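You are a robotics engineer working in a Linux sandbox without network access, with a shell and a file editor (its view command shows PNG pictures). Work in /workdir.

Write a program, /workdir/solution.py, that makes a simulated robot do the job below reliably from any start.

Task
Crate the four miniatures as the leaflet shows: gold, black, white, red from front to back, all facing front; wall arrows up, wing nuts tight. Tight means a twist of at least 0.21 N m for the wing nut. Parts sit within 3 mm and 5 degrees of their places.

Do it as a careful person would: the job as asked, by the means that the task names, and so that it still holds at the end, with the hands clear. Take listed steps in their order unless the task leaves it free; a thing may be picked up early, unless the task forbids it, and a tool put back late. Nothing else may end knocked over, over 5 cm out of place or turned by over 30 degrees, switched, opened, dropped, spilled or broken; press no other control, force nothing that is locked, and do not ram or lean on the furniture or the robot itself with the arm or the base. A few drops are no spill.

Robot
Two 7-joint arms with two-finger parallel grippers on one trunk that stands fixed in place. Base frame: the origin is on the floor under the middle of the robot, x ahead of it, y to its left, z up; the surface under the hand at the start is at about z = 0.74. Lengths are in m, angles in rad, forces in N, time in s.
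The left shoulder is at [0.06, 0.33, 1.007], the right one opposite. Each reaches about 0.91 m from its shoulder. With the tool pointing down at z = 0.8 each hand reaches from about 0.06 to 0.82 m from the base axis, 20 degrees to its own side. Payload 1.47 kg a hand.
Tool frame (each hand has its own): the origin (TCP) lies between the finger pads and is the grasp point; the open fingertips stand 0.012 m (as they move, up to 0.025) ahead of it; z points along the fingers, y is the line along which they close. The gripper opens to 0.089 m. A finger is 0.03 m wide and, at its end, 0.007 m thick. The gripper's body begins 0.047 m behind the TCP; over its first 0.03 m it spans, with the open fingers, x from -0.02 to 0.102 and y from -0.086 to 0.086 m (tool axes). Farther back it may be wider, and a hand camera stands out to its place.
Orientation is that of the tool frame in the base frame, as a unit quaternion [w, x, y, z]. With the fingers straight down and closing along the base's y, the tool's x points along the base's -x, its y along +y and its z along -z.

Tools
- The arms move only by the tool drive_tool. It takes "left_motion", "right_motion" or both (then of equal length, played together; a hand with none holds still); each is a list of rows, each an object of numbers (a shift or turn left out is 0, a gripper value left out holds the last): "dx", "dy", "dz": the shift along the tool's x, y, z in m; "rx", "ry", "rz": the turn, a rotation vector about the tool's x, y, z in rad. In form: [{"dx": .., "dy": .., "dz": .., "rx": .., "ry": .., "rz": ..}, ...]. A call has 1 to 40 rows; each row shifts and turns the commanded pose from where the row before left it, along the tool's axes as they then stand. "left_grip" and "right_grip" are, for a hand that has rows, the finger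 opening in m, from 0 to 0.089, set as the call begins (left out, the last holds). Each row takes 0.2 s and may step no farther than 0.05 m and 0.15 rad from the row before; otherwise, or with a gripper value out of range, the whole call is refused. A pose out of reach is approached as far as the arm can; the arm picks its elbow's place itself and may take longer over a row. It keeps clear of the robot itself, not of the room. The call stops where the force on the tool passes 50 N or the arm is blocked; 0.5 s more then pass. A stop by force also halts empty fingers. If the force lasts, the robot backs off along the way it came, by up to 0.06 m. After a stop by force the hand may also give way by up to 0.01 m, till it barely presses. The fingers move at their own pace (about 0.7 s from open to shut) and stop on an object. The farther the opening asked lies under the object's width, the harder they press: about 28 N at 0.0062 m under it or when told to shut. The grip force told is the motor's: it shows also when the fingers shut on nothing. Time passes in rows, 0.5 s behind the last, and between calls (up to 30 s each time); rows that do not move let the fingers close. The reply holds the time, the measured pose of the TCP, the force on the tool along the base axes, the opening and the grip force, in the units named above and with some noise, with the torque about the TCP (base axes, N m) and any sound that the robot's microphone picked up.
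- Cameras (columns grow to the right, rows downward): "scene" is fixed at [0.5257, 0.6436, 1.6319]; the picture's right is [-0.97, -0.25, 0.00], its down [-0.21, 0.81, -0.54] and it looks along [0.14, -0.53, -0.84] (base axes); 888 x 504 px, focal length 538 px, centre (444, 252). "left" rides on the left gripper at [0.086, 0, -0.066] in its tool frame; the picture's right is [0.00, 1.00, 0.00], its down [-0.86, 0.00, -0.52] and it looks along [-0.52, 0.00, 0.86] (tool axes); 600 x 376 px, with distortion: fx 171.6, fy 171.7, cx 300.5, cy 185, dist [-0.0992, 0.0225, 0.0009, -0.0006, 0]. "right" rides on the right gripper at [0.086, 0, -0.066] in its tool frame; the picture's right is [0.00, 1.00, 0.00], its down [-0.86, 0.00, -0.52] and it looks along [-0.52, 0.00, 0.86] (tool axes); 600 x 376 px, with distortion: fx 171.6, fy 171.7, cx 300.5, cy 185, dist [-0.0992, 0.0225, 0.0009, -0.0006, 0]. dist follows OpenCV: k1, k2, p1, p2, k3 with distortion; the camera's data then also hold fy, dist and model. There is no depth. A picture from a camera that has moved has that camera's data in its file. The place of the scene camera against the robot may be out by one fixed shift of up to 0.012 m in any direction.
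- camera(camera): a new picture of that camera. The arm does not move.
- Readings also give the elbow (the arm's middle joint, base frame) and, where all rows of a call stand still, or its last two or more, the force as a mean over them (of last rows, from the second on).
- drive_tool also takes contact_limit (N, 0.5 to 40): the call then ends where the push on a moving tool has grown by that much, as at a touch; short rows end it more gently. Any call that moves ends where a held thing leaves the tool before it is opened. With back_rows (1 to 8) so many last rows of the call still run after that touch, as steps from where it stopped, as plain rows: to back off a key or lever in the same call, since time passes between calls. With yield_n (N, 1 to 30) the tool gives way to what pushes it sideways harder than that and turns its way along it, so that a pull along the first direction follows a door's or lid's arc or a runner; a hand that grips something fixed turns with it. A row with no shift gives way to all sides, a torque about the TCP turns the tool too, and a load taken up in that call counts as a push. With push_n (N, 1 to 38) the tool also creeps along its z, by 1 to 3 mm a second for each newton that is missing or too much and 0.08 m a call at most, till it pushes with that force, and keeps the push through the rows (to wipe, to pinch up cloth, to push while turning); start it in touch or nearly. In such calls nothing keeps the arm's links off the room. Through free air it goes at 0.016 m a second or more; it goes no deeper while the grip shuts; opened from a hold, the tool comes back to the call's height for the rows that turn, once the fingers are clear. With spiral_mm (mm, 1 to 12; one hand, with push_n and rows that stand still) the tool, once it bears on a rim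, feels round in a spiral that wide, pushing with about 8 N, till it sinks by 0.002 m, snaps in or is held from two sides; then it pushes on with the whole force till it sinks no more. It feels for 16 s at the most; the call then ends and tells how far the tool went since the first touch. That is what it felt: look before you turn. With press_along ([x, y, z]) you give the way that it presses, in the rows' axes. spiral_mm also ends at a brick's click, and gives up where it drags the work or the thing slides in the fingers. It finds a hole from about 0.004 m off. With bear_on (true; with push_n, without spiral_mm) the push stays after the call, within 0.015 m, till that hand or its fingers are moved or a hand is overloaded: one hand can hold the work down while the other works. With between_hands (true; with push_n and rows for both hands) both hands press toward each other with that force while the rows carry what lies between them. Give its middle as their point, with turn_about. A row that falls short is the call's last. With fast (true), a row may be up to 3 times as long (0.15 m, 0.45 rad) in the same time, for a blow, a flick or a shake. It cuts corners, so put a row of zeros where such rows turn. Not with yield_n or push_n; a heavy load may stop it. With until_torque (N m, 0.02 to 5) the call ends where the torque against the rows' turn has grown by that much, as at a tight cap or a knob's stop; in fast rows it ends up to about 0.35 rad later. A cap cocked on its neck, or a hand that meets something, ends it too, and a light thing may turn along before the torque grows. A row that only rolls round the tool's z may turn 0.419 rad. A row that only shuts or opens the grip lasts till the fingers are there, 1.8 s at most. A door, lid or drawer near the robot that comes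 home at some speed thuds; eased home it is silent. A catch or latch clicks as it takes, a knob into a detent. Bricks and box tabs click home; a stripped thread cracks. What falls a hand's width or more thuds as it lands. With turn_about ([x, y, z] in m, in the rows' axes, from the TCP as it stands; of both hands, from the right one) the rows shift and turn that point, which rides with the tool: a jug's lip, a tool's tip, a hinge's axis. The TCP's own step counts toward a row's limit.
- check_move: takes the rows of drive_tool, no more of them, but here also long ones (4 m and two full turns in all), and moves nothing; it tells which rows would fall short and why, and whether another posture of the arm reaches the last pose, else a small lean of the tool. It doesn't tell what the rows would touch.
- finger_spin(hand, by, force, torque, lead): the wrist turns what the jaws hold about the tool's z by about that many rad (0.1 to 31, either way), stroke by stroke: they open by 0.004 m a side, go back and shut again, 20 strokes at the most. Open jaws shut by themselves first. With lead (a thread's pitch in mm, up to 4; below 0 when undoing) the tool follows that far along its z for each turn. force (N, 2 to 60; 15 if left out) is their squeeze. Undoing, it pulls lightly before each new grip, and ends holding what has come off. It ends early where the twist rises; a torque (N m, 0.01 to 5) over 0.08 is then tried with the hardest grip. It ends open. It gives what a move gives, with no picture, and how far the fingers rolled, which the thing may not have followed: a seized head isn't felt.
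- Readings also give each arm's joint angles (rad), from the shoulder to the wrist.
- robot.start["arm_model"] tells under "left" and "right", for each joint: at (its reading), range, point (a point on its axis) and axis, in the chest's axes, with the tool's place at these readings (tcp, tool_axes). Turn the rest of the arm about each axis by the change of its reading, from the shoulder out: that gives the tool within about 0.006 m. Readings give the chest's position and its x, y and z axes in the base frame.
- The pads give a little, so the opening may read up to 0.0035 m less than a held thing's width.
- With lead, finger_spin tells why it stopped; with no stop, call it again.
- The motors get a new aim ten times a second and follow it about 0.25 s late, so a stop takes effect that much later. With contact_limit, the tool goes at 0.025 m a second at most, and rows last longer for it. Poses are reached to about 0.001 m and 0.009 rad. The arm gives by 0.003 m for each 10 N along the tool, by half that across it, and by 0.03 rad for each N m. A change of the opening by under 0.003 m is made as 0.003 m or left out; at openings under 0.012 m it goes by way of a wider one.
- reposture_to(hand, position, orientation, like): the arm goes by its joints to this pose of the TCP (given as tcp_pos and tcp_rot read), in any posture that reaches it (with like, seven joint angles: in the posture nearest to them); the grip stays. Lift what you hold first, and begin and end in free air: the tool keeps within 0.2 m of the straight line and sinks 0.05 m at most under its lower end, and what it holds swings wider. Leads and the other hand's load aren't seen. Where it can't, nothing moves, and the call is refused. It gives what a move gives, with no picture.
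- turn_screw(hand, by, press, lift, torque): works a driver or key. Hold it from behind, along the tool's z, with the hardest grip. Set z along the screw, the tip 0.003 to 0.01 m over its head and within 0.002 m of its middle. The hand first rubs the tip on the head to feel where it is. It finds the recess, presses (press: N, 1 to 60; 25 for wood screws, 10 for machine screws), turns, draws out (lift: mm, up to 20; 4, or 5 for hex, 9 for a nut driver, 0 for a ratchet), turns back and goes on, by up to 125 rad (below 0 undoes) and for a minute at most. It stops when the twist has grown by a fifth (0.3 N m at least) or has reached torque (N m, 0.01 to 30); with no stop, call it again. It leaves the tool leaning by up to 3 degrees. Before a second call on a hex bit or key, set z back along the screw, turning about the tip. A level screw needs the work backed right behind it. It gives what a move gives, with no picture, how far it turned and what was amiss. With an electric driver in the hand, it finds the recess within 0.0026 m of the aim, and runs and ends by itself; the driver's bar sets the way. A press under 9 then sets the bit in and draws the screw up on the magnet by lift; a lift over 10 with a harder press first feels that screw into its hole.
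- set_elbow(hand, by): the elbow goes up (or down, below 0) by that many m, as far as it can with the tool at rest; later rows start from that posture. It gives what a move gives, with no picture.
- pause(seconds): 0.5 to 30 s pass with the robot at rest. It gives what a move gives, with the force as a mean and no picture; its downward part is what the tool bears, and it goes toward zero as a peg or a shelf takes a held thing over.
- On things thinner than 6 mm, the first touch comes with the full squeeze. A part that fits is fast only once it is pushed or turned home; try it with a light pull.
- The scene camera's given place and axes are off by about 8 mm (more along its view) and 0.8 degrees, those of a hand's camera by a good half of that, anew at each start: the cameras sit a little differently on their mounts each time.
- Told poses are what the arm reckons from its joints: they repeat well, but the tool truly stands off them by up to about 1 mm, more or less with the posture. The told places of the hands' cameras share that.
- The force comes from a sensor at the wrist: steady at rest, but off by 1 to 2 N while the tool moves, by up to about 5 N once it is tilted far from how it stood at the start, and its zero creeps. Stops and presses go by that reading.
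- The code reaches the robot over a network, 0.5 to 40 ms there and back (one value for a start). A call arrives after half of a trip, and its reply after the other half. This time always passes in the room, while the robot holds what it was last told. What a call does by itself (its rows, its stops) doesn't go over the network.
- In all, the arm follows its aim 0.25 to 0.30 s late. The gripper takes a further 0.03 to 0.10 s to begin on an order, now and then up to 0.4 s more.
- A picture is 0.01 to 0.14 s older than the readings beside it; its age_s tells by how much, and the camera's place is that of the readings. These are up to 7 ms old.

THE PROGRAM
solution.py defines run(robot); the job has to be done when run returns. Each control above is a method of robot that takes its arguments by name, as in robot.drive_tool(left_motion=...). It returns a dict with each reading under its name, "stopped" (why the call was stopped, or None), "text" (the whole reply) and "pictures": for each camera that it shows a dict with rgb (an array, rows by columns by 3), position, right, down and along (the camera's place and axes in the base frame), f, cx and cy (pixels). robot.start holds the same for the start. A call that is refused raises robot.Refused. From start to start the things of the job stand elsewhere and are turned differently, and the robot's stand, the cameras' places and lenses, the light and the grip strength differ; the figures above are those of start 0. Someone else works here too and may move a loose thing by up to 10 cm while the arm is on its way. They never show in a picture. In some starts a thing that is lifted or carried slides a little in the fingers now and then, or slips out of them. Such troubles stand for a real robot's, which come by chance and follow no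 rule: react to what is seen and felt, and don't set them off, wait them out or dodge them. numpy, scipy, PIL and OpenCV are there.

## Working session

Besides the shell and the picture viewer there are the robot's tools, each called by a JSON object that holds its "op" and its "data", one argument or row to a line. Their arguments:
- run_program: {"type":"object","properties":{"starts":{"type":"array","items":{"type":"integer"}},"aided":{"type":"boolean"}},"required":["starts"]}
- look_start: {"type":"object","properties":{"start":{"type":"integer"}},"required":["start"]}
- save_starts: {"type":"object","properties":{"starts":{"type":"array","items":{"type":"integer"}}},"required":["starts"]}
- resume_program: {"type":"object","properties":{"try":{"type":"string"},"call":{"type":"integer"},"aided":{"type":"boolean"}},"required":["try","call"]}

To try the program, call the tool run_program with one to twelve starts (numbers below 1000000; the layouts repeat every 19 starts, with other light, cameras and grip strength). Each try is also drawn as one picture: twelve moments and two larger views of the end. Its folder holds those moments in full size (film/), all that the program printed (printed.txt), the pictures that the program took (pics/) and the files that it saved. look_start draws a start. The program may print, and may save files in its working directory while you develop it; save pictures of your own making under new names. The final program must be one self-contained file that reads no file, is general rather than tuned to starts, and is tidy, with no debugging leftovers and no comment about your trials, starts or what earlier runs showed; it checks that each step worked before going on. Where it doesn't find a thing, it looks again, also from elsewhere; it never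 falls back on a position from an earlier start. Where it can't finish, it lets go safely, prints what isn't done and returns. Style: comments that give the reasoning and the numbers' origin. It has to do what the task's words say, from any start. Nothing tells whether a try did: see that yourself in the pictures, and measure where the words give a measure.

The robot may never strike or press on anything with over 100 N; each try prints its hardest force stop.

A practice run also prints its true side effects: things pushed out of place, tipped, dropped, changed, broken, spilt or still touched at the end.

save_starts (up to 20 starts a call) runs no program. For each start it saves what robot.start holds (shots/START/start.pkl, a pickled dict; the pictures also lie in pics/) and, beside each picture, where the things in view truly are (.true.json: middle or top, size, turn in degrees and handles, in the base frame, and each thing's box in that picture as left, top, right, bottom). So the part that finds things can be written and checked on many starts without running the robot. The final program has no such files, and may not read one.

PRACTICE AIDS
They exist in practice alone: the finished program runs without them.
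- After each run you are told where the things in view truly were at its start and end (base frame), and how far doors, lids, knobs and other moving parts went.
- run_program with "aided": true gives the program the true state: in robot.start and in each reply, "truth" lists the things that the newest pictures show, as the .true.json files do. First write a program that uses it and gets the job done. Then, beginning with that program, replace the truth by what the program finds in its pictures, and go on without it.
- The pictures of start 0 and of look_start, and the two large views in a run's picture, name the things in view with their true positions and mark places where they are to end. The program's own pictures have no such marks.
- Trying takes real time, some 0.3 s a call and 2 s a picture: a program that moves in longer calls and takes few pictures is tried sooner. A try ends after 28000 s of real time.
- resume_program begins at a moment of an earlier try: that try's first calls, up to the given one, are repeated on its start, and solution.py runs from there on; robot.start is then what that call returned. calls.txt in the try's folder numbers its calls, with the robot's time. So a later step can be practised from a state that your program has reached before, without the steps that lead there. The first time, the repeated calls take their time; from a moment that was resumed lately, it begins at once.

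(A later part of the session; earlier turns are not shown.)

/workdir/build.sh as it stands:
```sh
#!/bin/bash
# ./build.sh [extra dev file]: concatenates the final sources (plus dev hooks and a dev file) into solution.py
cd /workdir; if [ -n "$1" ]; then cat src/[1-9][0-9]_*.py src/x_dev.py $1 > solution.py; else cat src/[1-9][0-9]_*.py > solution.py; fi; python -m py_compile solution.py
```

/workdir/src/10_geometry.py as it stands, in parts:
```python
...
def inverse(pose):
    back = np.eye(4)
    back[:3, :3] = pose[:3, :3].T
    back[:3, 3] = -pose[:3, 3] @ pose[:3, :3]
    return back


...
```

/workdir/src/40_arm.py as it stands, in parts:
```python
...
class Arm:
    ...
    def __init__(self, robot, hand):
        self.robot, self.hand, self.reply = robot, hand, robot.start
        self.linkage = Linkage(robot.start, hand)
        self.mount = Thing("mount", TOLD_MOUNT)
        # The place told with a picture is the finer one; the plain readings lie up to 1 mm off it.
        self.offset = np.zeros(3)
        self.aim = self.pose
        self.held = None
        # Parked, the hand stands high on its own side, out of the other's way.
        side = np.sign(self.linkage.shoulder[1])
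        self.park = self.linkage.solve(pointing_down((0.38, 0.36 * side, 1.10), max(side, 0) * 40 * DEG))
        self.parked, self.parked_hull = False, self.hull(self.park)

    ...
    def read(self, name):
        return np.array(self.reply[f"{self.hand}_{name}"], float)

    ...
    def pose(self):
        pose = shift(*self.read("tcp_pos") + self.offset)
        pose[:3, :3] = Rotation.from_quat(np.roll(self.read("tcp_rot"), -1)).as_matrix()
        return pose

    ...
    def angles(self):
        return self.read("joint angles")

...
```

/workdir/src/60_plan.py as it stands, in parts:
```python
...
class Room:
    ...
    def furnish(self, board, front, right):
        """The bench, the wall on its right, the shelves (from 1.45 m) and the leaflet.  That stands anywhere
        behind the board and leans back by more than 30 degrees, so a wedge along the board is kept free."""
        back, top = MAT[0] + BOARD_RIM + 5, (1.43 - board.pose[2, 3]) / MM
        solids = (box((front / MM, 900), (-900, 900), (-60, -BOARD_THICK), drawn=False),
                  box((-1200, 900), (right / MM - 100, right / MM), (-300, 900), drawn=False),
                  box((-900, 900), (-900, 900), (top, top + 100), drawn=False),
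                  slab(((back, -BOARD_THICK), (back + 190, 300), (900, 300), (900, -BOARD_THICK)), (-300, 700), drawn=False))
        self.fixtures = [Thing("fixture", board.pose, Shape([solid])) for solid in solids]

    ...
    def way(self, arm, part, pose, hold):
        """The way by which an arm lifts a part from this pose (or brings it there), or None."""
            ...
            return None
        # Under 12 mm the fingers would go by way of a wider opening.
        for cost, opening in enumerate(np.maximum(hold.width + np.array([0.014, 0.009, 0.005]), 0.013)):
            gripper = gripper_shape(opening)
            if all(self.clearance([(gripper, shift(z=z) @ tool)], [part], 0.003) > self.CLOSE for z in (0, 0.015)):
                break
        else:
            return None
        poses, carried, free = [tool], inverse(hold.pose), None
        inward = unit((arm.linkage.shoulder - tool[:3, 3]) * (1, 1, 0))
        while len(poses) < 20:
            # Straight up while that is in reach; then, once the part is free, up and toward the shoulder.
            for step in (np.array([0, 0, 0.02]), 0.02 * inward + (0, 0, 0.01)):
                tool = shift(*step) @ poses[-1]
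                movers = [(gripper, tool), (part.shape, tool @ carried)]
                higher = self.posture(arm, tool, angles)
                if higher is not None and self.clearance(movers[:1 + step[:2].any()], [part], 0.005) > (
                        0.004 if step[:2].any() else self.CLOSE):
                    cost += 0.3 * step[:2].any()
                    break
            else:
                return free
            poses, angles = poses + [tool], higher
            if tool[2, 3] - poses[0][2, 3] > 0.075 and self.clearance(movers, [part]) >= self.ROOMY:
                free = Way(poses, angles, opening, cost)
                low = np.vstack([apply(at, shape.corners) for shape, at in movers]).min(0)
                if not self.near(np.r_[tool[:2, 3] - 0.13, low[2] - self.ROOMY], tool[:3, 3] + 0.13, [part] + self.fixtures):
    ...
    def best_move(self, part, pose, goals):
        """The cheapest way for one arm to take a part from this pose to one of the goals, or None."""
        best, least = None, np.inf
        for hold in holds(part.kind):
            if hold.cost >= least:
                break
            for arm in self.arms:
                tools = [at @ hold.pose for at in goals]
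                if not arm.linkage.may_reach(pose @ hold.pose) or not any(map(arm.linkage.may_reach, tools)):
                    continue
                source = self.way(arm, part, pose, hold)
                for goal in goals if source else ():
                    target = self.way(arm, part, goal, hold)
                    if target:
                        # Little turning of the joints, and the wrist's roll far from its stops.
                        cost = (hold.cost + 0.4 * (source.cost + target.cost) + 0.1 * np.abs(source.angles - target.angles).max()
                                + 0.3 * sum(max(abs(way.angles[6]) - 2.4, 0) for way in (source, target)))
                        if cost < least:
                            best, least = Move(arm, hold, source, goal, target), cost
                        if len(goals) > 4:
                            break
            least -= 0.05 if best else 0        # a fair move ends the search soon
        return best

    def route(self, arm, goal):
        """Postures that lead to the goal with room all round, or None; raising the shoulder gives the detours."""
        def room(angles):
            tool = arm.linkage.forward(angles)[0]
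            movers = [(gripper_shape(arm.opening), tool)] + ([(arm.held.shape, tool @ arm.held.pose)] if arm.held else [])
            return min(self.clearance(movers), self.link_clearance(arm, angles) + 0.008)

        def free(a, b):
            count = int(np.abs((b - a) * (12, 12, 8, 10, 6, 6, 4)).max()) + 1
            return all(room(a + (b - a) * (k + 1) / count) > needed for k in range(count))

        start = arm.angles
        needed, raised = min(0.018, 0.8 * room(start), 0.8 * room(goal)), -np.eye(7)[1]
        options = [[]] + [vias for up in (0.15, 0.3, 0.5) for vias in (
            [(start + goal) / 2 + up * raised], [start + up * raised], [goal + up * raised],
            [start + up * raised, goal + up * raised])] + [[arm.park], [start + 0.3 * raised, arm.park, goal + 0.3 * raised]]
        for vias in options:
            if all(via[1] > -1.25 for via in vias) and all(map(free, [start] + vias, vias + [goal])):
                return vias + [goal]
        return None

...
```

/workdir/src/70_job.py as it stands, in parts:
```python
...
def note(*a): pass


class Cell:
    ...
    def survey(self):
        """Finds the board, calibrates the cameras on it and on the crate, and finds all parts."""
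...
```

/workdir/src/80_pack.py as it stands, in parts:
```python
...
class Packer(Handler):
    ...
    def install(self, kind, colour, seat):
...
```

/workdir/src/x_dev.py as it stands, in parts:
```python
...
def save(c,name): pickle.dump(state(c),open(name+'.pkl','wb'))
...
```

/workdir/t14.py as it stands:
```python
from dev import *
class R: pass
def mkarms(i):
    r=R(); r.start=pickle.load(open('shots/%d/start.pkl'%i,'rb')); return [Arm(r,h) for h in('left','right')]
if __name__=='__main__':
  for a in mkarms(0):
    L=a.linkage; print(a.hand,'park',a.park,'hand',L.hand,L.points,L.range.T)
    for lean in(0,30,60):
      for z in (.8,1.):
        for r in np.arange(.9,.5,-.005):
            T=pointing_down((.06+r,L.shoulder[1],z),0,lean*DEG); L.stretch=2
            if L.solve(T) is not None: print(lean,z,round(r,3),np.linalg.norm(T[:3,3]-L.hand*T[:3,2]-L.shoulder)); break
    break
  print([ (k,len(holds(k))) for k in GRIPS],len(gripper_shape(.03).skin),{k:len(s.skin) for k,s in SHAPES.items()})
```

```bash
cd /workdir && python - <<'E'
s=open('src/60_plan.py').read()
s=s.replace("(1.43 - board.pose[2, 3])","(1.45 - board.pose[2, 3])").replace("for up in (0.15, 0.3, 0.5)","for up in (0.15, -0.1, 0.3, 0.5)")
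s=s.replace('''                        # Little turning of the joints, and the wrist's roll far from its stops.
                        cost = (hold.cost + 0.4 * (source.cost + target.cost) + 0.1 * np.abs(source.angles - target.angles).max()
                                + 0.3 * sum(max(abs(way.angles[6]) - 2.4, 0) for way in (source, target)))
''','''                        cost = hold.cost + source.cost + target.cost + 0.1 * np.abs(source.angles - target.angles).max()
''')
s=s.replace('''        poses, carried, free = [tool], inverse(hold.pose), None
''','''        # Better an arm on its own side, with the wrist's roll far from its stops.
        crossed = -tool[1, 3] * np.sign(arm.linkage.shoulder[1])
        cost = 0.4 * cost + 15 * max(crossed - 0.15, 0) + 0.3 * max(abs(angles[6]) - 2.4, 0)
        poses, carried, free = [tool], inverse(hold.pose), None
''').replace("cost += 0.3 * step[:2].any()","cost += 0.15 * step[:2].any()")
open('src/60_plan.py','w').write(s)
s=open('src/40_arm.py').read()
s=s.replace("(0.38, 0.36 * side, 1.10)","(0.38, 0.36 * side, 1.07)")
open('src/40_arm.py','w').write(s)
E
python t15.py 12 3 0 8 15| grep -E "layout|None|NONE|lean [2-9]"
cat > src/x10.py <<'E'
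def run(robot):
    c=Packer(robot); _CELL[0]=c
    try:
        c.survey(); save(c,'survey')
        for k,step in enumerate(LEAFLET[:-4]):
            c.install(*step); save(c,'step%d'%k); note('SAVED',k)
    except Exception: note(traceback.format_exc()); save(c,'end')
E
./build.sh src/x10.py
```

```text
layout 12
  batten NONE 1.0s
layout 3
  black comb left cost 0.2 lean 10 open 40 40 5 10 routes None None 0.3s 0.2s
  batten NONE 1.1s
layout 0
  wall left cost 2.2 lean 29 open 19 19 8 10 routes 1 1 0.6s 0.0s
  batten NONE 1.1s
layout 8
  batten NONE 1.8s
  batten NONE 0.7s
layout 15
  black comb left cost 8.0 lean 29 open 32 32 5 10 routes 1 2 0.2s 0.1s
  batten NONE 0.5s
```

{"op": "run_program", "data": {
  "starts": [12,8]
}}

```text
start 12: the program ran to its end; ended at 90 s after 50 calls; force stops 0; side effects: none; picture: runs/013_start12/film.png
truly, at the start (base frame, m): gold framed miniature middle [0.567, 0.17, 0.794], turned -90.0 degrees; crate wall middle [0.647, 0.335, 0.805], turned -90.0 degrees; black framed miniature middle [0.407, 0.17, 0.794], turned -90.0 degrees; crate wall middle [0.567, 0.335, 0.805], turned -90.0 degrees; white framed miniature middle [0.647, 0.17, 0.794], turned -90.0 degrees; crate wall middle [0.487, 0.335, 0.805], turned -90.0 degrees; red framed miniature middle [0.487, 0.17, 0.794], turned -90.0 degrees; crate wall middle [0.407, 0.335, 0.805], turned -90.0 degrees; black foam comb middle [0.442, -0.15, 0.762], turned -90.0 degrees; blue foam comb middle [0.607, -0.15, 0.761], turned -90.0 degrees; lid batten middle [0.449, -0.015, 0.755], turned 0.0 degrees; black foam comb middle [0.442, -0.208, 0.762], turned -90.0 degrees; blue foam comb middle [0.607, -0.208, 0.761], turned -90.0 degrees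; lid batten middle [0.397, -0.015, 0.755], turned 0.0 degrees; crate lid middle [0.587, -0.345, 0.763], turned -90.0 degrees; wing nut middle [0.456, -0.365, 0.756], turned 10.0 degrees
truly, at the end (base frame, m): gold framed miniature middle [0.567, 0.17, 0.794], turned -90.0 degrees; crate wall middle [0.647, 0.335, 0.805], turned -90.0 degrees; black framed miniature middle [0.407, 0.17, 0.794], turned -90.0 degrees; crate wall middle [0.567, 0.335, 0.805], turned -90.0 degrees; white framed miniature middle [0.647, 0.17, 0.794], turned -90.0 degrees; crate wall middle [0.487, 0.335, 0.805], turned -90.0 degrees; red framed miniature middle [0.487, 0.17, 0.794], turned -90.0 degrees; crate wall middle [0.407, 0.335, 0.805], turned -90.0 degrees; black foam comb middle [0.442, -0.15, 0.762], turned -90.0 degrees; blue foam comb middle [0.607, -0.15, 0.761], turned -90.0 degrees; lid batten middle [0.449, -0.015, 0.755], turned 0.0 degrees; black foam comb middle [0.442, -0.208, 0.762], turned -90.0 degrees; blue foam comb middle [0.607, -0.208, 0.761], turned -90.0 degrees; lid batten middle [0.397, -0.015, 0.755], turned 0.0 degrees; crate lid middle [0.587, -0.345, 0.763], turned -90.0 degrees; wing nut middle [0.458, -0.365, 0.755], turned 10.0 degrees

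start 8: the program ran to its end; ended at 79 s after 42 calls; force stops 0; side effects: none; picture: runs/013_start8/film.png
truly, at the start (base frame, m): gold framed miniature middle [0.467, 0.22, 0.794], turned -90.0 degrees; crate wall middle [0.547, 0.385, 0.805], turned -90.0 degrees; black framed miniature middle [0.307, 0.22, 0.794], turned -90.0 degrees; crate wall middle [0.467, 0.385, 0.805], turned -90.0 degrees; white framed miniature middle [0.547, 0.22, 0.794], turned -90.0 degrees; crate wall middle [0.387, 0.385, 0.805], turned -90.0 degrees; red framed miniature middle [0.387, 0.22, 0.794], turned -90.0 degrees; crate wall middle [0.307, 0.385, 0.805], turned -90.0 degrees; black foam comb middle [0.342, -0.1, 0.762], turned -90.0 degrees; blue foam comb middle [0.507, -0.1, 0.761], turned -90.0 degrees; lid batten middle [0.349, 0.035, 0.755], turned 0.0 degrees; black foam comb middle [0.342, -0.158, 0.762], turned -90.0 degrees; blue foam comb middle [0.5, -0.177, 0.761], turned 94.0 degrees; lid batten middle [0.275, 0.224, 0.755], turned -179.0 degrees; crate lid middle [0.492, -0.326, 0.763], turned -102.0 degrees; wing nut middle [0.331, -0.426, 0.747], turned 81.0 degrees
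truly, at the end (base frame, m): gold framed miniature middle [0.467, 0.22, 0.794], turned -90.0 degrees; crate wall middle [0.547, 0.385, 0.805], turned -90.0 degrees; black framed miniature middle [0.307, 0.22, 0.794], turned -90.0 degrees; crate wall middle [0.467, 0.385, 0.805], turned -90.0 degrees; white framed miniature middle [0.547, 0.22, 0.794], turned -90.0 degrees; crate wall middle [0.387, 0.385, 0.805], turned -90.0 degrees; red framed miniature middle [0.387, 0.22, 0.794], turned -90.0 degrees; crate wall middle [0.307, 0.385, 0.805], turned -90.0 degrees; black foam comb middle [0.342, -0.1, 0.762], turned -90.0 degrees; blue foam comb middle [0.507, -0.1, 0.761], turned -90.0 degrees; lid batten middle [0.349, 0.035, 0.755], turned 0.0 degrees; black foam comb middle [0.342, -0.158, 0.762], turned -90.0 degrees; blue foam comb middle [0.5, -0.177, 0.761], turned 94.0 degrees; lid batten middle [0.275, 0.224, 0.755], turned -179.0 degrees; crate lid middle [0.492, -0.326, 0.763], turned -102.0 degrees; wing nut middle [0.331, -0.426, 0.747], turned 81.0 degrees
```

```bash
cd /workdir; ls; ls src; wc -l src/*; tail -40 runs/013_start12/log.txt; echo ------; tail -40 runs/013_start8/log.txt
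```

```text
__pycache__
ba.py
build.sh
cache_0.pkl
cache_1.pkl
cache_10.pkl
cache_11.pkl
cache_13.pkl
cache_14.pkl
cache_15.pkl
cache_16.pkl
cache_17.pkl
cache_18.pkl
cache_2.pkl
cache_3.pkl
cache_4.pkl
cache_5.pkl
cache_6.pkl
cache_7.pkl
cache_8.pkl
cache_9.pkl
cal.pkl
dev.py
geo.py
kin.py
met.py
pics
runs
shots
solution.py
src
start0
t1.py
t10.py
t11.py
t12.py
t13.py
t14.py
t15.py
t16.py
t2.py
t3.py
t4.py
t5.py
t6.py
t7.py
t8.py
t9.py
util.py
v
10_geometry.py
20_shapes.py
30_fit.py
40_arm.py
50_find.py
60_plan.py
70_job.py
80_pack.py
x1.py
x10.py
x2.py
x3.py
x4.py
x5.py
x6.py
x7.py
x8.py
x9.py
x_base.py
x_dev.py
   81 src/10_geometry.py
  233 src/20_shapes.py
  203 src/30_fit.py
  201 src/40_arm.py
  314 src/50_find.py
  195 src/60_plan.py
  166 src/70_job.py
  204 src/80_pack.py
   11 src/x1.py
    7 src/x10.py
   12 src/x2.py
   17 src/x3.py
   19 src/x4.py
   20 src/x5.py
   19 src/x6.py
   20 src/x7.py
   31 src/x8.py
    5 src/x9.py
   79 src/x_base.py
   25 src/x_dev.py
 1862 total
  11.3 cpu  1.0 crate 0.5826799 [ 50.     4.     0.     0.     0.   -69.81]
  33.6 cpu  6.0 calibrated [0.69 0.8  0.62 0.64 0.65 0.63 0.58 0.6  0.59 0.61 0.67 0.62] [array([ 1.13,  1.88,  3.63, -0.61,  1.  ,  6.57]), array([ 1.03, -1.47,  1.5 , 12.4 ,  1.85, -3.79])]
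  45.9 cpu  6.3 miniature black 0.73
  45.9 cpu  6.4 miniature red 0.67
  45.9 cpu  6.5 miniature gold 0.63
  45.9 cpu  6.6 miniature white 0.65
  45.9 cpu  6.6 wall None 0.82
  45.9 cpu  6.7 wall None 0.8
  45.9 cpu  6.7 wall None 0.79
  45.9 cpu  6.8 wall None 0.78
  45.9 cpu 14.1 missing {'lid': 0, 'blue comb': 0, 'black comb': 0, 'batten': 0, 'nut': 1}
  64.0 cpu 17.0 missing {'lid': 0, 'blue comb': 0, 'black comb': 0, 'batten': 0, 'nut': 0}
  64.0 cpu 21.4 refined [array([ 1.24,  2.02,  3.13, -0.18,  0.46,  7.4 ]), array([ 1.12, -2.29,  1.56,  9.63,  1.48, -2.06])]
  64.0 cpu 21.6 MOVE black comb None left cost 0.0 lean 0 open 0.04 0.04 11 10 from [ 442.36 -149.98  760.25]
  79.1 cpu 21.7    confirm 0.80 326 [-0.18  0.41  0.02 -0.63  0.97  1.9 ] views [20]
  84.5 cpu 21.7    down [ 0.02  0.31  0.02 -1.01 -0.94  1.63] [ 0.5 -0.2  0.2] None q3 0.02
  85.5 cpu 21.7    shut 16.8 [0.3 0.  0.5] 24.1
  89.7 cpu 21.7 Traceback (most recent call last):
  File "solution.py", line 1628, in run
    c.install(*step); save(c,'step%d'%k); note('SAVED',k)
    ~~~~~~~~~^^^^^^^
  File "solution.py", line 1596, in install
    self.pick(part, move)
    ~~~~~~~~~^^^^^^^^^^^^
  File "solution.py", line 1483, in pick
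    raise Trouble(f"the fingers missed the {part.kind}")
<run_path>.Trouble: the fingers missed the black comb

------
  11.3 cpu  1.0 crate 0.5989025 [58.  0.  0.  0.  0.  0.]
  33.7 cpu  6.2 calibrated [0.77 0.82 0.61 0.71 0.69 0.66 0.65 0.64 0.7  0.59 0.59 0.67] [array([  1.36,  -6.13,  -5.88, -11.66,  -1.15,  -0.39]), array([0.25, 1.85, 4.6 , 7.57, 6.02, 2.16])]
  46.2 cpu  6.6 miniature black 0.82
  46.2 cpu  6.6 miniature red 0.73
  46.2 cpu  6.7 miniature gold 0.68
  46.2 cpu  6.8 miniature white 0.65
  46.2 cpu  6.8 wall None 0.89
  46.2 cpu  6.9 wall None 0.83
  46.2 cpu  6.9 wall None 0.83
  46.2 cpu  7.0 wall None 0.84
  46.2 cpu 14.8 missing {'lid': 0, 'blue comb': 0, 'black comb': 0, 'batten': 0, 'nut': 0}
  46.2 cpu 19.4 refined [array([  1.43,  -6.06,  -5.81, -11.17,  -1.51,  -0.29]), array([0.31, 1.52, 4.8 , 6.53, 5.86, 2.82])]
  46.2 cpu 19.6 MOVE black comb None left cost 0.0 lean 0 open 0.04 0.04 11 10 from [341.97 -99.79 759.49]
  68.3 cpu 19.7    confirm 0.87 324 [-0.76  0.19  0.12  0.04  1.   -1.02] views [16]
  73.8 cpu 19.7    down [ 0.48  0.43 -0.34 -0.51  0.3   0.09] [ 0.1  0.  -0.3] None q3 0.04
  75.0 cpu 19.7    shut 16.8 [0.1 0.2 0. ] 23.0
  79.1 cpu 19.7 Traceback (most recent call last):
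  File "solution.py", line 1628, in run
    c.install(*step); save(c,'step%d'%k); note('SAVED',k)
    ~~~~~~~~~^^^^^^^
  File "solution.py", line 1596, in install
    self.pick(part, move)
    ~~~~~~~~~^^^^^^^^^^^^
  File "solution.py", line 1483, in pick
    raise Trouble(f"the fingers missed the {part.kind}")
<run_path>.Trouble: the fingers missed the black comb
```

```bash
cd /workdir; cat src/10_geometry.py src/20_shapes.py
```

```text
"""Crates four framed miniatures as the leaflet shows.

Leaflet order: black combs, miniatures, blue combs, walls, lid, battens, wing nuts.

Every part has a small solid model.  The hand cameras are calibrated against the
crate and their own fingers, and a part's pose comes from fitting its model's edges
to the pictures: where it lies, how it sits in the fingers, and where it ended up.
The crate stands loose and slides under about 2 N, so it is measured anew before
each placement and parts are lowered by feel.

Lengths are in m; sizes of parts are written in mm and were measured from rectified
close-ups.  A pose is a 4x4 matrix.
"""
import collections
import functools
import itertools

import cv2
import numpy as np
from scipy.spatial import ConvexHull
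from scipy.spatial.transform import Rotation

MM = 0.001
DEG = np.pi / 180


# ------------------------------------------------------------------ poses

def shift(x=0.0, y=0.0, z=0.0):
    pose = np.eye(4)
    pose[:3, 3] = x, y, z
    return pose


def turn(x=0.0, y=0.0, z=0.0):
    """The pose that turns by this rotation vector."""
    pose = np.eye(4)
    pose[:3, :3] = cv2.Rodrigues(np.array([x, y, z], float))[0]
    return pose


def nudge(six):
    """Three shifts and a rotation vector as a pose."""
    return shift(*six[:3]) @ turn(*six[3:])


def as_six(pose):
    return np.r_[pose[:3, 3], Rotation.from_matrix(pose[:3, :3]).as_rotvec()]


def inverse(pose):
    back = np.eye(4)
    back[:3, :3] = pose[:3, :3].T
    back[:3, 3] = -pose[:3, 3] @ pose[:3, :3]
    return back


def apply(pose, points):
    return np.asarray(points, float) @ pose[:3, :3].T + pose[:3, 3]


def flat(x, y, z, yaw):
    return shift(x, y, z) @ turn(z=yaw)


def yaw_of(pose):
    return np.arctan2(pose[1, 0], pose[0, 0])


def wrap(angle):
    return (angle + np.pi) % (2 * np.pi) - np.pi


def gap(a, b):
    """Distance and angle between two poses."""
    six = as_six(inverse(a) @ b)
    return np.linalg.norm(six[:3]), np.linalg.norm(six[3:])


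def unit(vectors):
    return vectors / np.maximum(np.linalg.norm(vectors, axis=-1, keepdims=True), 1e-12)


# ------------------------------------------------------------------ solid models

class Solid:
    """A convex body: its face planes and its edges with the two faces that meet there."""

    def __init__(self, corners_mm, smooth=False, drawn=True):
        self.corners = np.array(corners_mm, float) * MM
        hull = ConvexHull(self.corners)
        self.planes = np.unique(hull.equations.round(7), axis=0)
        self.edges, self.drawn = [], drawn
        for face, others in enumerate(hull.neighbors):
            for k, other in enumerate(others):
                n1, n2 = hull.equations[face, :3], hull.equations[other, :3]
                if other > face and n1 @ n2 < 0.999:
                    a, b = self.corners[np.delete(hull.simplices[face], k)]
                    # A facet's edge on a round surface shows only as its outline.
                    self.edges.append((a, b, n1, n2, smooth and n1 @ n2 > 0.8))
        # Points along all edges, for finding collisions.
        self.skin = np.vstack([np.linspace(a, b, 2 + int(min(np.linalg.norm(b - a) / (5 * MM), 60)))
                               for a, b, *_ in self.edges[::3 if smooth else 1]])


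def box(xs, ys, zs, **options):
    return Solid(list(itertools.product(xs, ys, zs)), **options)


def slab(outline_xz, ys, **options):
    return Solid([(x, y, z) for x, z in outline_xz for y in ys], **options)


def rod(x, y, radius, zs):
    angles = np.arange(20) * np.pi / 10
    return Solid([(x + radius * np.cos(a), y + radius * np.sin(a), z) for a in angles for z in zs],
                 smooth=True)


def ring(x, y, z, radius, up=1):
    """The rim of a hole in a level face, as edges."""
    rim = [np.array([x + radius * np.cos(a), y + radius * np.sin(a), z]) * MM
           for a in np.arange(13) * np.pi / 6]
    normal = np.array([0.0, 0.0, up])
    return [(a, b, normal, normal, False) for a, b in zip(rim, rim[1:])]


def line(a, b, normal):
    """A border between two colours on a flat face, as an edge."""
    normal = np.array(normal, float)
    return [(np.array(a) * MM, np.array(b) * MM, normal, normal, False)]


class Shape:
    """Solids and marks, with points sampled along all edges that can show."""

    def __init__(self, solids, marks=(), spacing=3.0):
        self.solids = solids
        most = max(len(s.planes) for s in solids)
        self.planes = np.array([np.pad(s.planes, ((0, most - len(s.planes)), (0, 0)), "edge")
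                                for s in solids])
        self.low = np.array([s.corners.min(0) for s in solids])
        self.high = np.array([s.corners.max(0) for s in solids])
        self.corners = np.vstack([s.corners for s in solids])
        self.skin = np.vstack([s.skin for s in solids])
        self.bounds = np.array([self.low.min(0), self.high.max(0)])
        edges, rows = [e for s in solids if s.drawn for e in s.edges] + list(marks), []
        for number, (a, b, n1, n2, outline) in enumerate(edges):
            count = int(np.ceil(np.linalg.norm(b - a) / (spacing * MM)))
            rows += [np.r_[a + (b - a) * (i + 0.5) / count, unit(b - a), n1, n2, outline, number]
                     for i in range(count)]
        rows = np.array(rows).reshape(-1, 14)
        # Where solids join, an edge is left only if they don't continue each other's faces:
        # of the three free quadrants round it, none or two are filled.
        points, n1, n2 = rows[:, :3], rows[:, 6:9], rows[:, 9:12]
        out, side = unit(n1 + n2) * 0.2 * MM, unit(n1 - n2) * 0.2 * MM
        filled = [self.clearance(points + d, MM) < 0 for d in (side - 0.3 * out, -side - 0.3 * out, out)]
        rows = rows[(np.sum(filled, axis=0) % 2 == 0) | (np.abs(n1 - n2).sum(1) == 0)]
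        self.points, self.along, self.n1, self.n2 = (rows[:, k:k + 3] for k in (0, 3, 6, 9))
        self.outline_only, self.edge = rows[:, 12] > 0, rows[:, 13].astype(int)

    def clearance(self, points, far=0.1):
        """At least how far each point lies outside (below 0: inside), up to far."""
        found = np.full(len(points), far)
        near = np.nonzero(np.maximum(self.bounds[0] - points, points - self.bounds[1]).max(1) < far)[0]
        apart = np.maximum(self.low - points[near, None], points[near, None] - self.high)
        point, solid = np.nonzero(apart.max(2) < far)
        planes = self.planes[solid]
        over = (np.einsum("npk,nk->np", planes[..., :3], points[near[point]]) + planes[..., 3]).max(1, initial=-1)
        boxed = np.linalg.norm(apart[point, solid].clip(0), axis=1)
        np.minimum.at(found, near[point], np.where(boxed > 0, np.maximum(over, boxed), over))
        return found

    def hides(self, eye, points, margin=-0.1 * MM):
        """Which of the points are hidden from the eye (both in the shape's own frame)."""
        rays = points - eye
        rays[np.abs(rays) < 1e-9] = 1e-9
        near = (self.low - abs(margin) - eye)[None] / rays[:, None]
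        far = (self.high + abs(margin) - eye)[None] / rays[:, None]
        point, solid = np.nonzero(np.minimum(near, far).max(2).clip(0) < np.maximum(near, far).min(2).clip(None, 1))
        planes = self.planes[solid]
        start = planes[..., :3] @ eye + planes[..., 3] - margin
        slope = np.einsum("npk,nk->np", planes[..., :3], rays[point])
        cross = -start / np.where(np.abs(slope) < 1e-12, 1e-12, slope)
        enter = np.where(slope <= -1e-12, cross, 0).max(1, initial=0)
        leave = np.where(slope > -1e-12, cross, 1).min(1, initial=1)
        hidden = np.zeros(len(points), bool)
        hidden[point[enter < leave]] = True
        return hidden


SIDES = (-1, 1)
CORNERS = list(itertools.product(SIDES, SIDES))

# Heights over the crate's feet, and places from its middle (mm); x runs front to back.
FLOOR, POST_TOP, STUD_TOP = 22.0, 134.0, 163.5
CHANNEL, GROOVE, STUD = 40.0, 76.5, 80.5
SLOTS = (-48.0, -16.0, 16.0, 48.0)
COMB_BACK, FRAME_HEIGHT, LID_THICK, BATTEN_THICK = 10.0, 90.0, 5.0, 12.0
NUT_BODY = 8.0


def crate_shape():
    solids = [box((-88, 88), (-88, 88), (12, FLOOR))]
    posts = (FLOOR, POST_TOP)
    for sx, sy in CORNERS:
        solids += [box((58 * sx, 88 * sx), (58 * sy, 88 * sy), (0, 12)),
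                   box((73.6 * sx, 88 * sx), (73.6 * sy, 88 * sy), posts),
                   box((68 * sx, 73.6 * sx), (79.6 * sy, 88 * sy), posts),
                   box((79.6 * sx, 88 * sx), (68 * sy, 73.6 * sy), posts),
                   box((68 * sx, 73.4 * sx), (68 * sy, 73.4 * sy), posts),
                   rod(STUD * sx, STUD * sy, 3, (POST_TOP, STUD_TOP - 0.5)),
                   box((-60, 60), (CHANNEL * sy + 14.4 * sx, CHANNEL * sy + 19.4 * sx), (FLOOR, FLOOR + 5)),
                   box((67.5 * sx, 72.5 * sx), (CHANNEL * sy - 13, CHANNEL * sy + 13), (FLOOR, FLOOR + 5))]
    return Shape(solids)


def comb_shape(height, teeth_up):
    """A back with five teeth whose tips are chamfered by 2 mm toward the slots."""
    def level(z):
        return z if teeth_up else height - z

    solids = [box((-66, 66), (-13, 13), (level(0), level(COMB_BACK)))]
    for middle in (-64, -32, 0, 32, 64):
        outline = [(np.clip(middle + side * half, -66, 66), level(z)) for side in SIDES
                   for half, z in ((9, COMB_BACK), (9, height - 3), (7, height))]
        solids.append(slab(outline, (-13, 13)))
    return Shape(solids)


def frame_shape():
    """The picture faces -y.  On that side the moulding is rounded off; the back has a brown panel."""
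    panel = [(-53, 6.6, 14), (53, 6.6, 14), (53, 6.6, 76), (-53, 6.6, 76)]
    return Shape([box((-66, 66), (-5.6, 6.6), (0, FRAME_HEIGHT)), box((-62, 62), (-6.5, -5.6), (4, 86), drawn=False)],
                 [e for k in range(4) for e in line(panel[k - 1], panel[k], (0, 1, 0))])


def lid_shape():
    holes = [e for sx, sy in CORNERS for e in ring(STUD * sx, STUD * sy, LID_THICK, 4)]
    return Shape([box((-89, 89), (-89, 89), (0, LID_THICK)), box((-44, 44), (-9, 9), (LID_THICK, 28))], holes)


def batten_shape():
    holes = [e for side in SIDES for e in ring(STUD * side, 0, BATTEN_THICK, 3.8)]
    return Shape([box((-90, 90), (-9, 9), (0, BATTEN_THICK))], holes)


def nut_shape():
    wing = [(5.5, 1), (14.5, 7), (16, 16), (14.5, 18), (10, 18), (5, 8)]
    wings = [slab([(x * side, z) for x, z in wing], (-1.25, 1.25)) for side in SIDES]
    return Shape([rod(0, 0, 6.5, (0, NUT_BODY))] + wings, ring(0, 0, NUT_BODY, 3.2) + ring(0, 0, 0, 3.2, -1),
                 spacing=1.5)


# The board's frame lies in the middle of its green mat; the racks are pairs of cleats on it.
MAT, BOARD_RIM, BOARD_THICK = (156.7, 422.0), 8.0, 9.0
RACK_X, FRAME_RACK_Y, WALL_RACK_Y = (-120.0, -40.0, 40.0, 120.0), 185.0, 350.0


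def board_shape():
    x1, y1 = np.add(MAT, BOARD_RIM)
    solids = [box((-x1, x1), (-y1, y1), (-BOARD_THICK, 0), drawn=False)]
    for x, side in itertools.product(RACK_X, SIDES):
        solids += [box((x + 7 * side, x + 15 * side), (FRAME_RACK_Y - 40, FRAME_RACK_Y + 40), (0, 13)),
                   box((x + 3 * side, x + 11 * side), (WALL_RACK_Y - 45, WALL_RACK_Y + 45), (0, 19))]
    mat = [(MAT[0] * sx, MAT[1] * sy, 0) for sx, sy in ((-1, -1), (1, -1), (1, 1), (-1, 1))]
    return Shape(solids, [e for k in range(4) for e in line(mat[k - 1], mat[k], (0, 0, 1))], spacing=5.0)


# Each part's frame: origin under its middle, x along its length, y across the grip, z up.
SHAPES = {
    "board": board_shape(),
    "crate": crate_shape(),
    "black comb": comb_shape(26, True),
    "blue comb": comb_shape(24, False),
    "miniature": frame_shape(),
    "wall": Shape([box((-73, 73), (-2.5, 2.5), (0, 112))]),
    "lid": lid_shape(),
    "batten": batten_shape(),
    "nut": nut_shape(),
}


def tip_reach(opening):
    """How far the fingertips stand ahead of the TCP: they swing on 55 mm links,
    which gives the stated 12 mm when open and 25 mm when nearly shut."""
    return np.sqrt(0.055 ** 2 - (opening / 2 - 0.009) ** 2) - 0.030


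@functools.lru_cache(maxsize=None)
def gripper_at(half, tip, camera):
    solids = [Solid([(x * sx, y * sy, z) for sx, sy in CORNERS
                     for x, y, z in ((24, 52, -45), (40, 52, -160))], drawn=False)]
    if camera:      # with its stalk, and the block on the other side
        solids += [slab(((75, -72), (96, -60), (108, -81), (87, -94)), (-13, 13), drawn=False),
                   slab(((30, -125), (30, -108), (75, -76), (80, -88)), (-5, 5), drawn=False),
                   box((-56, -25), (-22, 22), (-120, -78), drawn=False)]
    for side in SIDES:
        def out(*ys):
            return [side * (half + y) for y in ys]

        knuckle = (list(itertools.product((-16, 16), out(1, 16), (tip - 38, tip - 58)))
                   + list(itertools.product((-9, 9), out(max(42, 54 - half)), (tip - 64, tip - 84)))
                   + list(itertools.product((-16, 16), (side * 15, side * 35), (-50,))))
        solids += [box((-15, 15), out(0, 7), (tip - 38, tip)),
                   box((-12, 12), out(7, 13), (tip - 38, tip - 12), drawn=False),
                   Solid(knuckle, drawn=False)]
    return Shape(solids, spacing=2.0)


def gripper_shape(opening, camera=True):
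    """The gripper in the tool's frame; only the pads' edges are sharp enough to fit."""
    opening = round(max(opening, 0.0) * 4000) / 4000
    return gripper_at(opening / 2 / MM, tip_reach(opening) / MM, camera)
```

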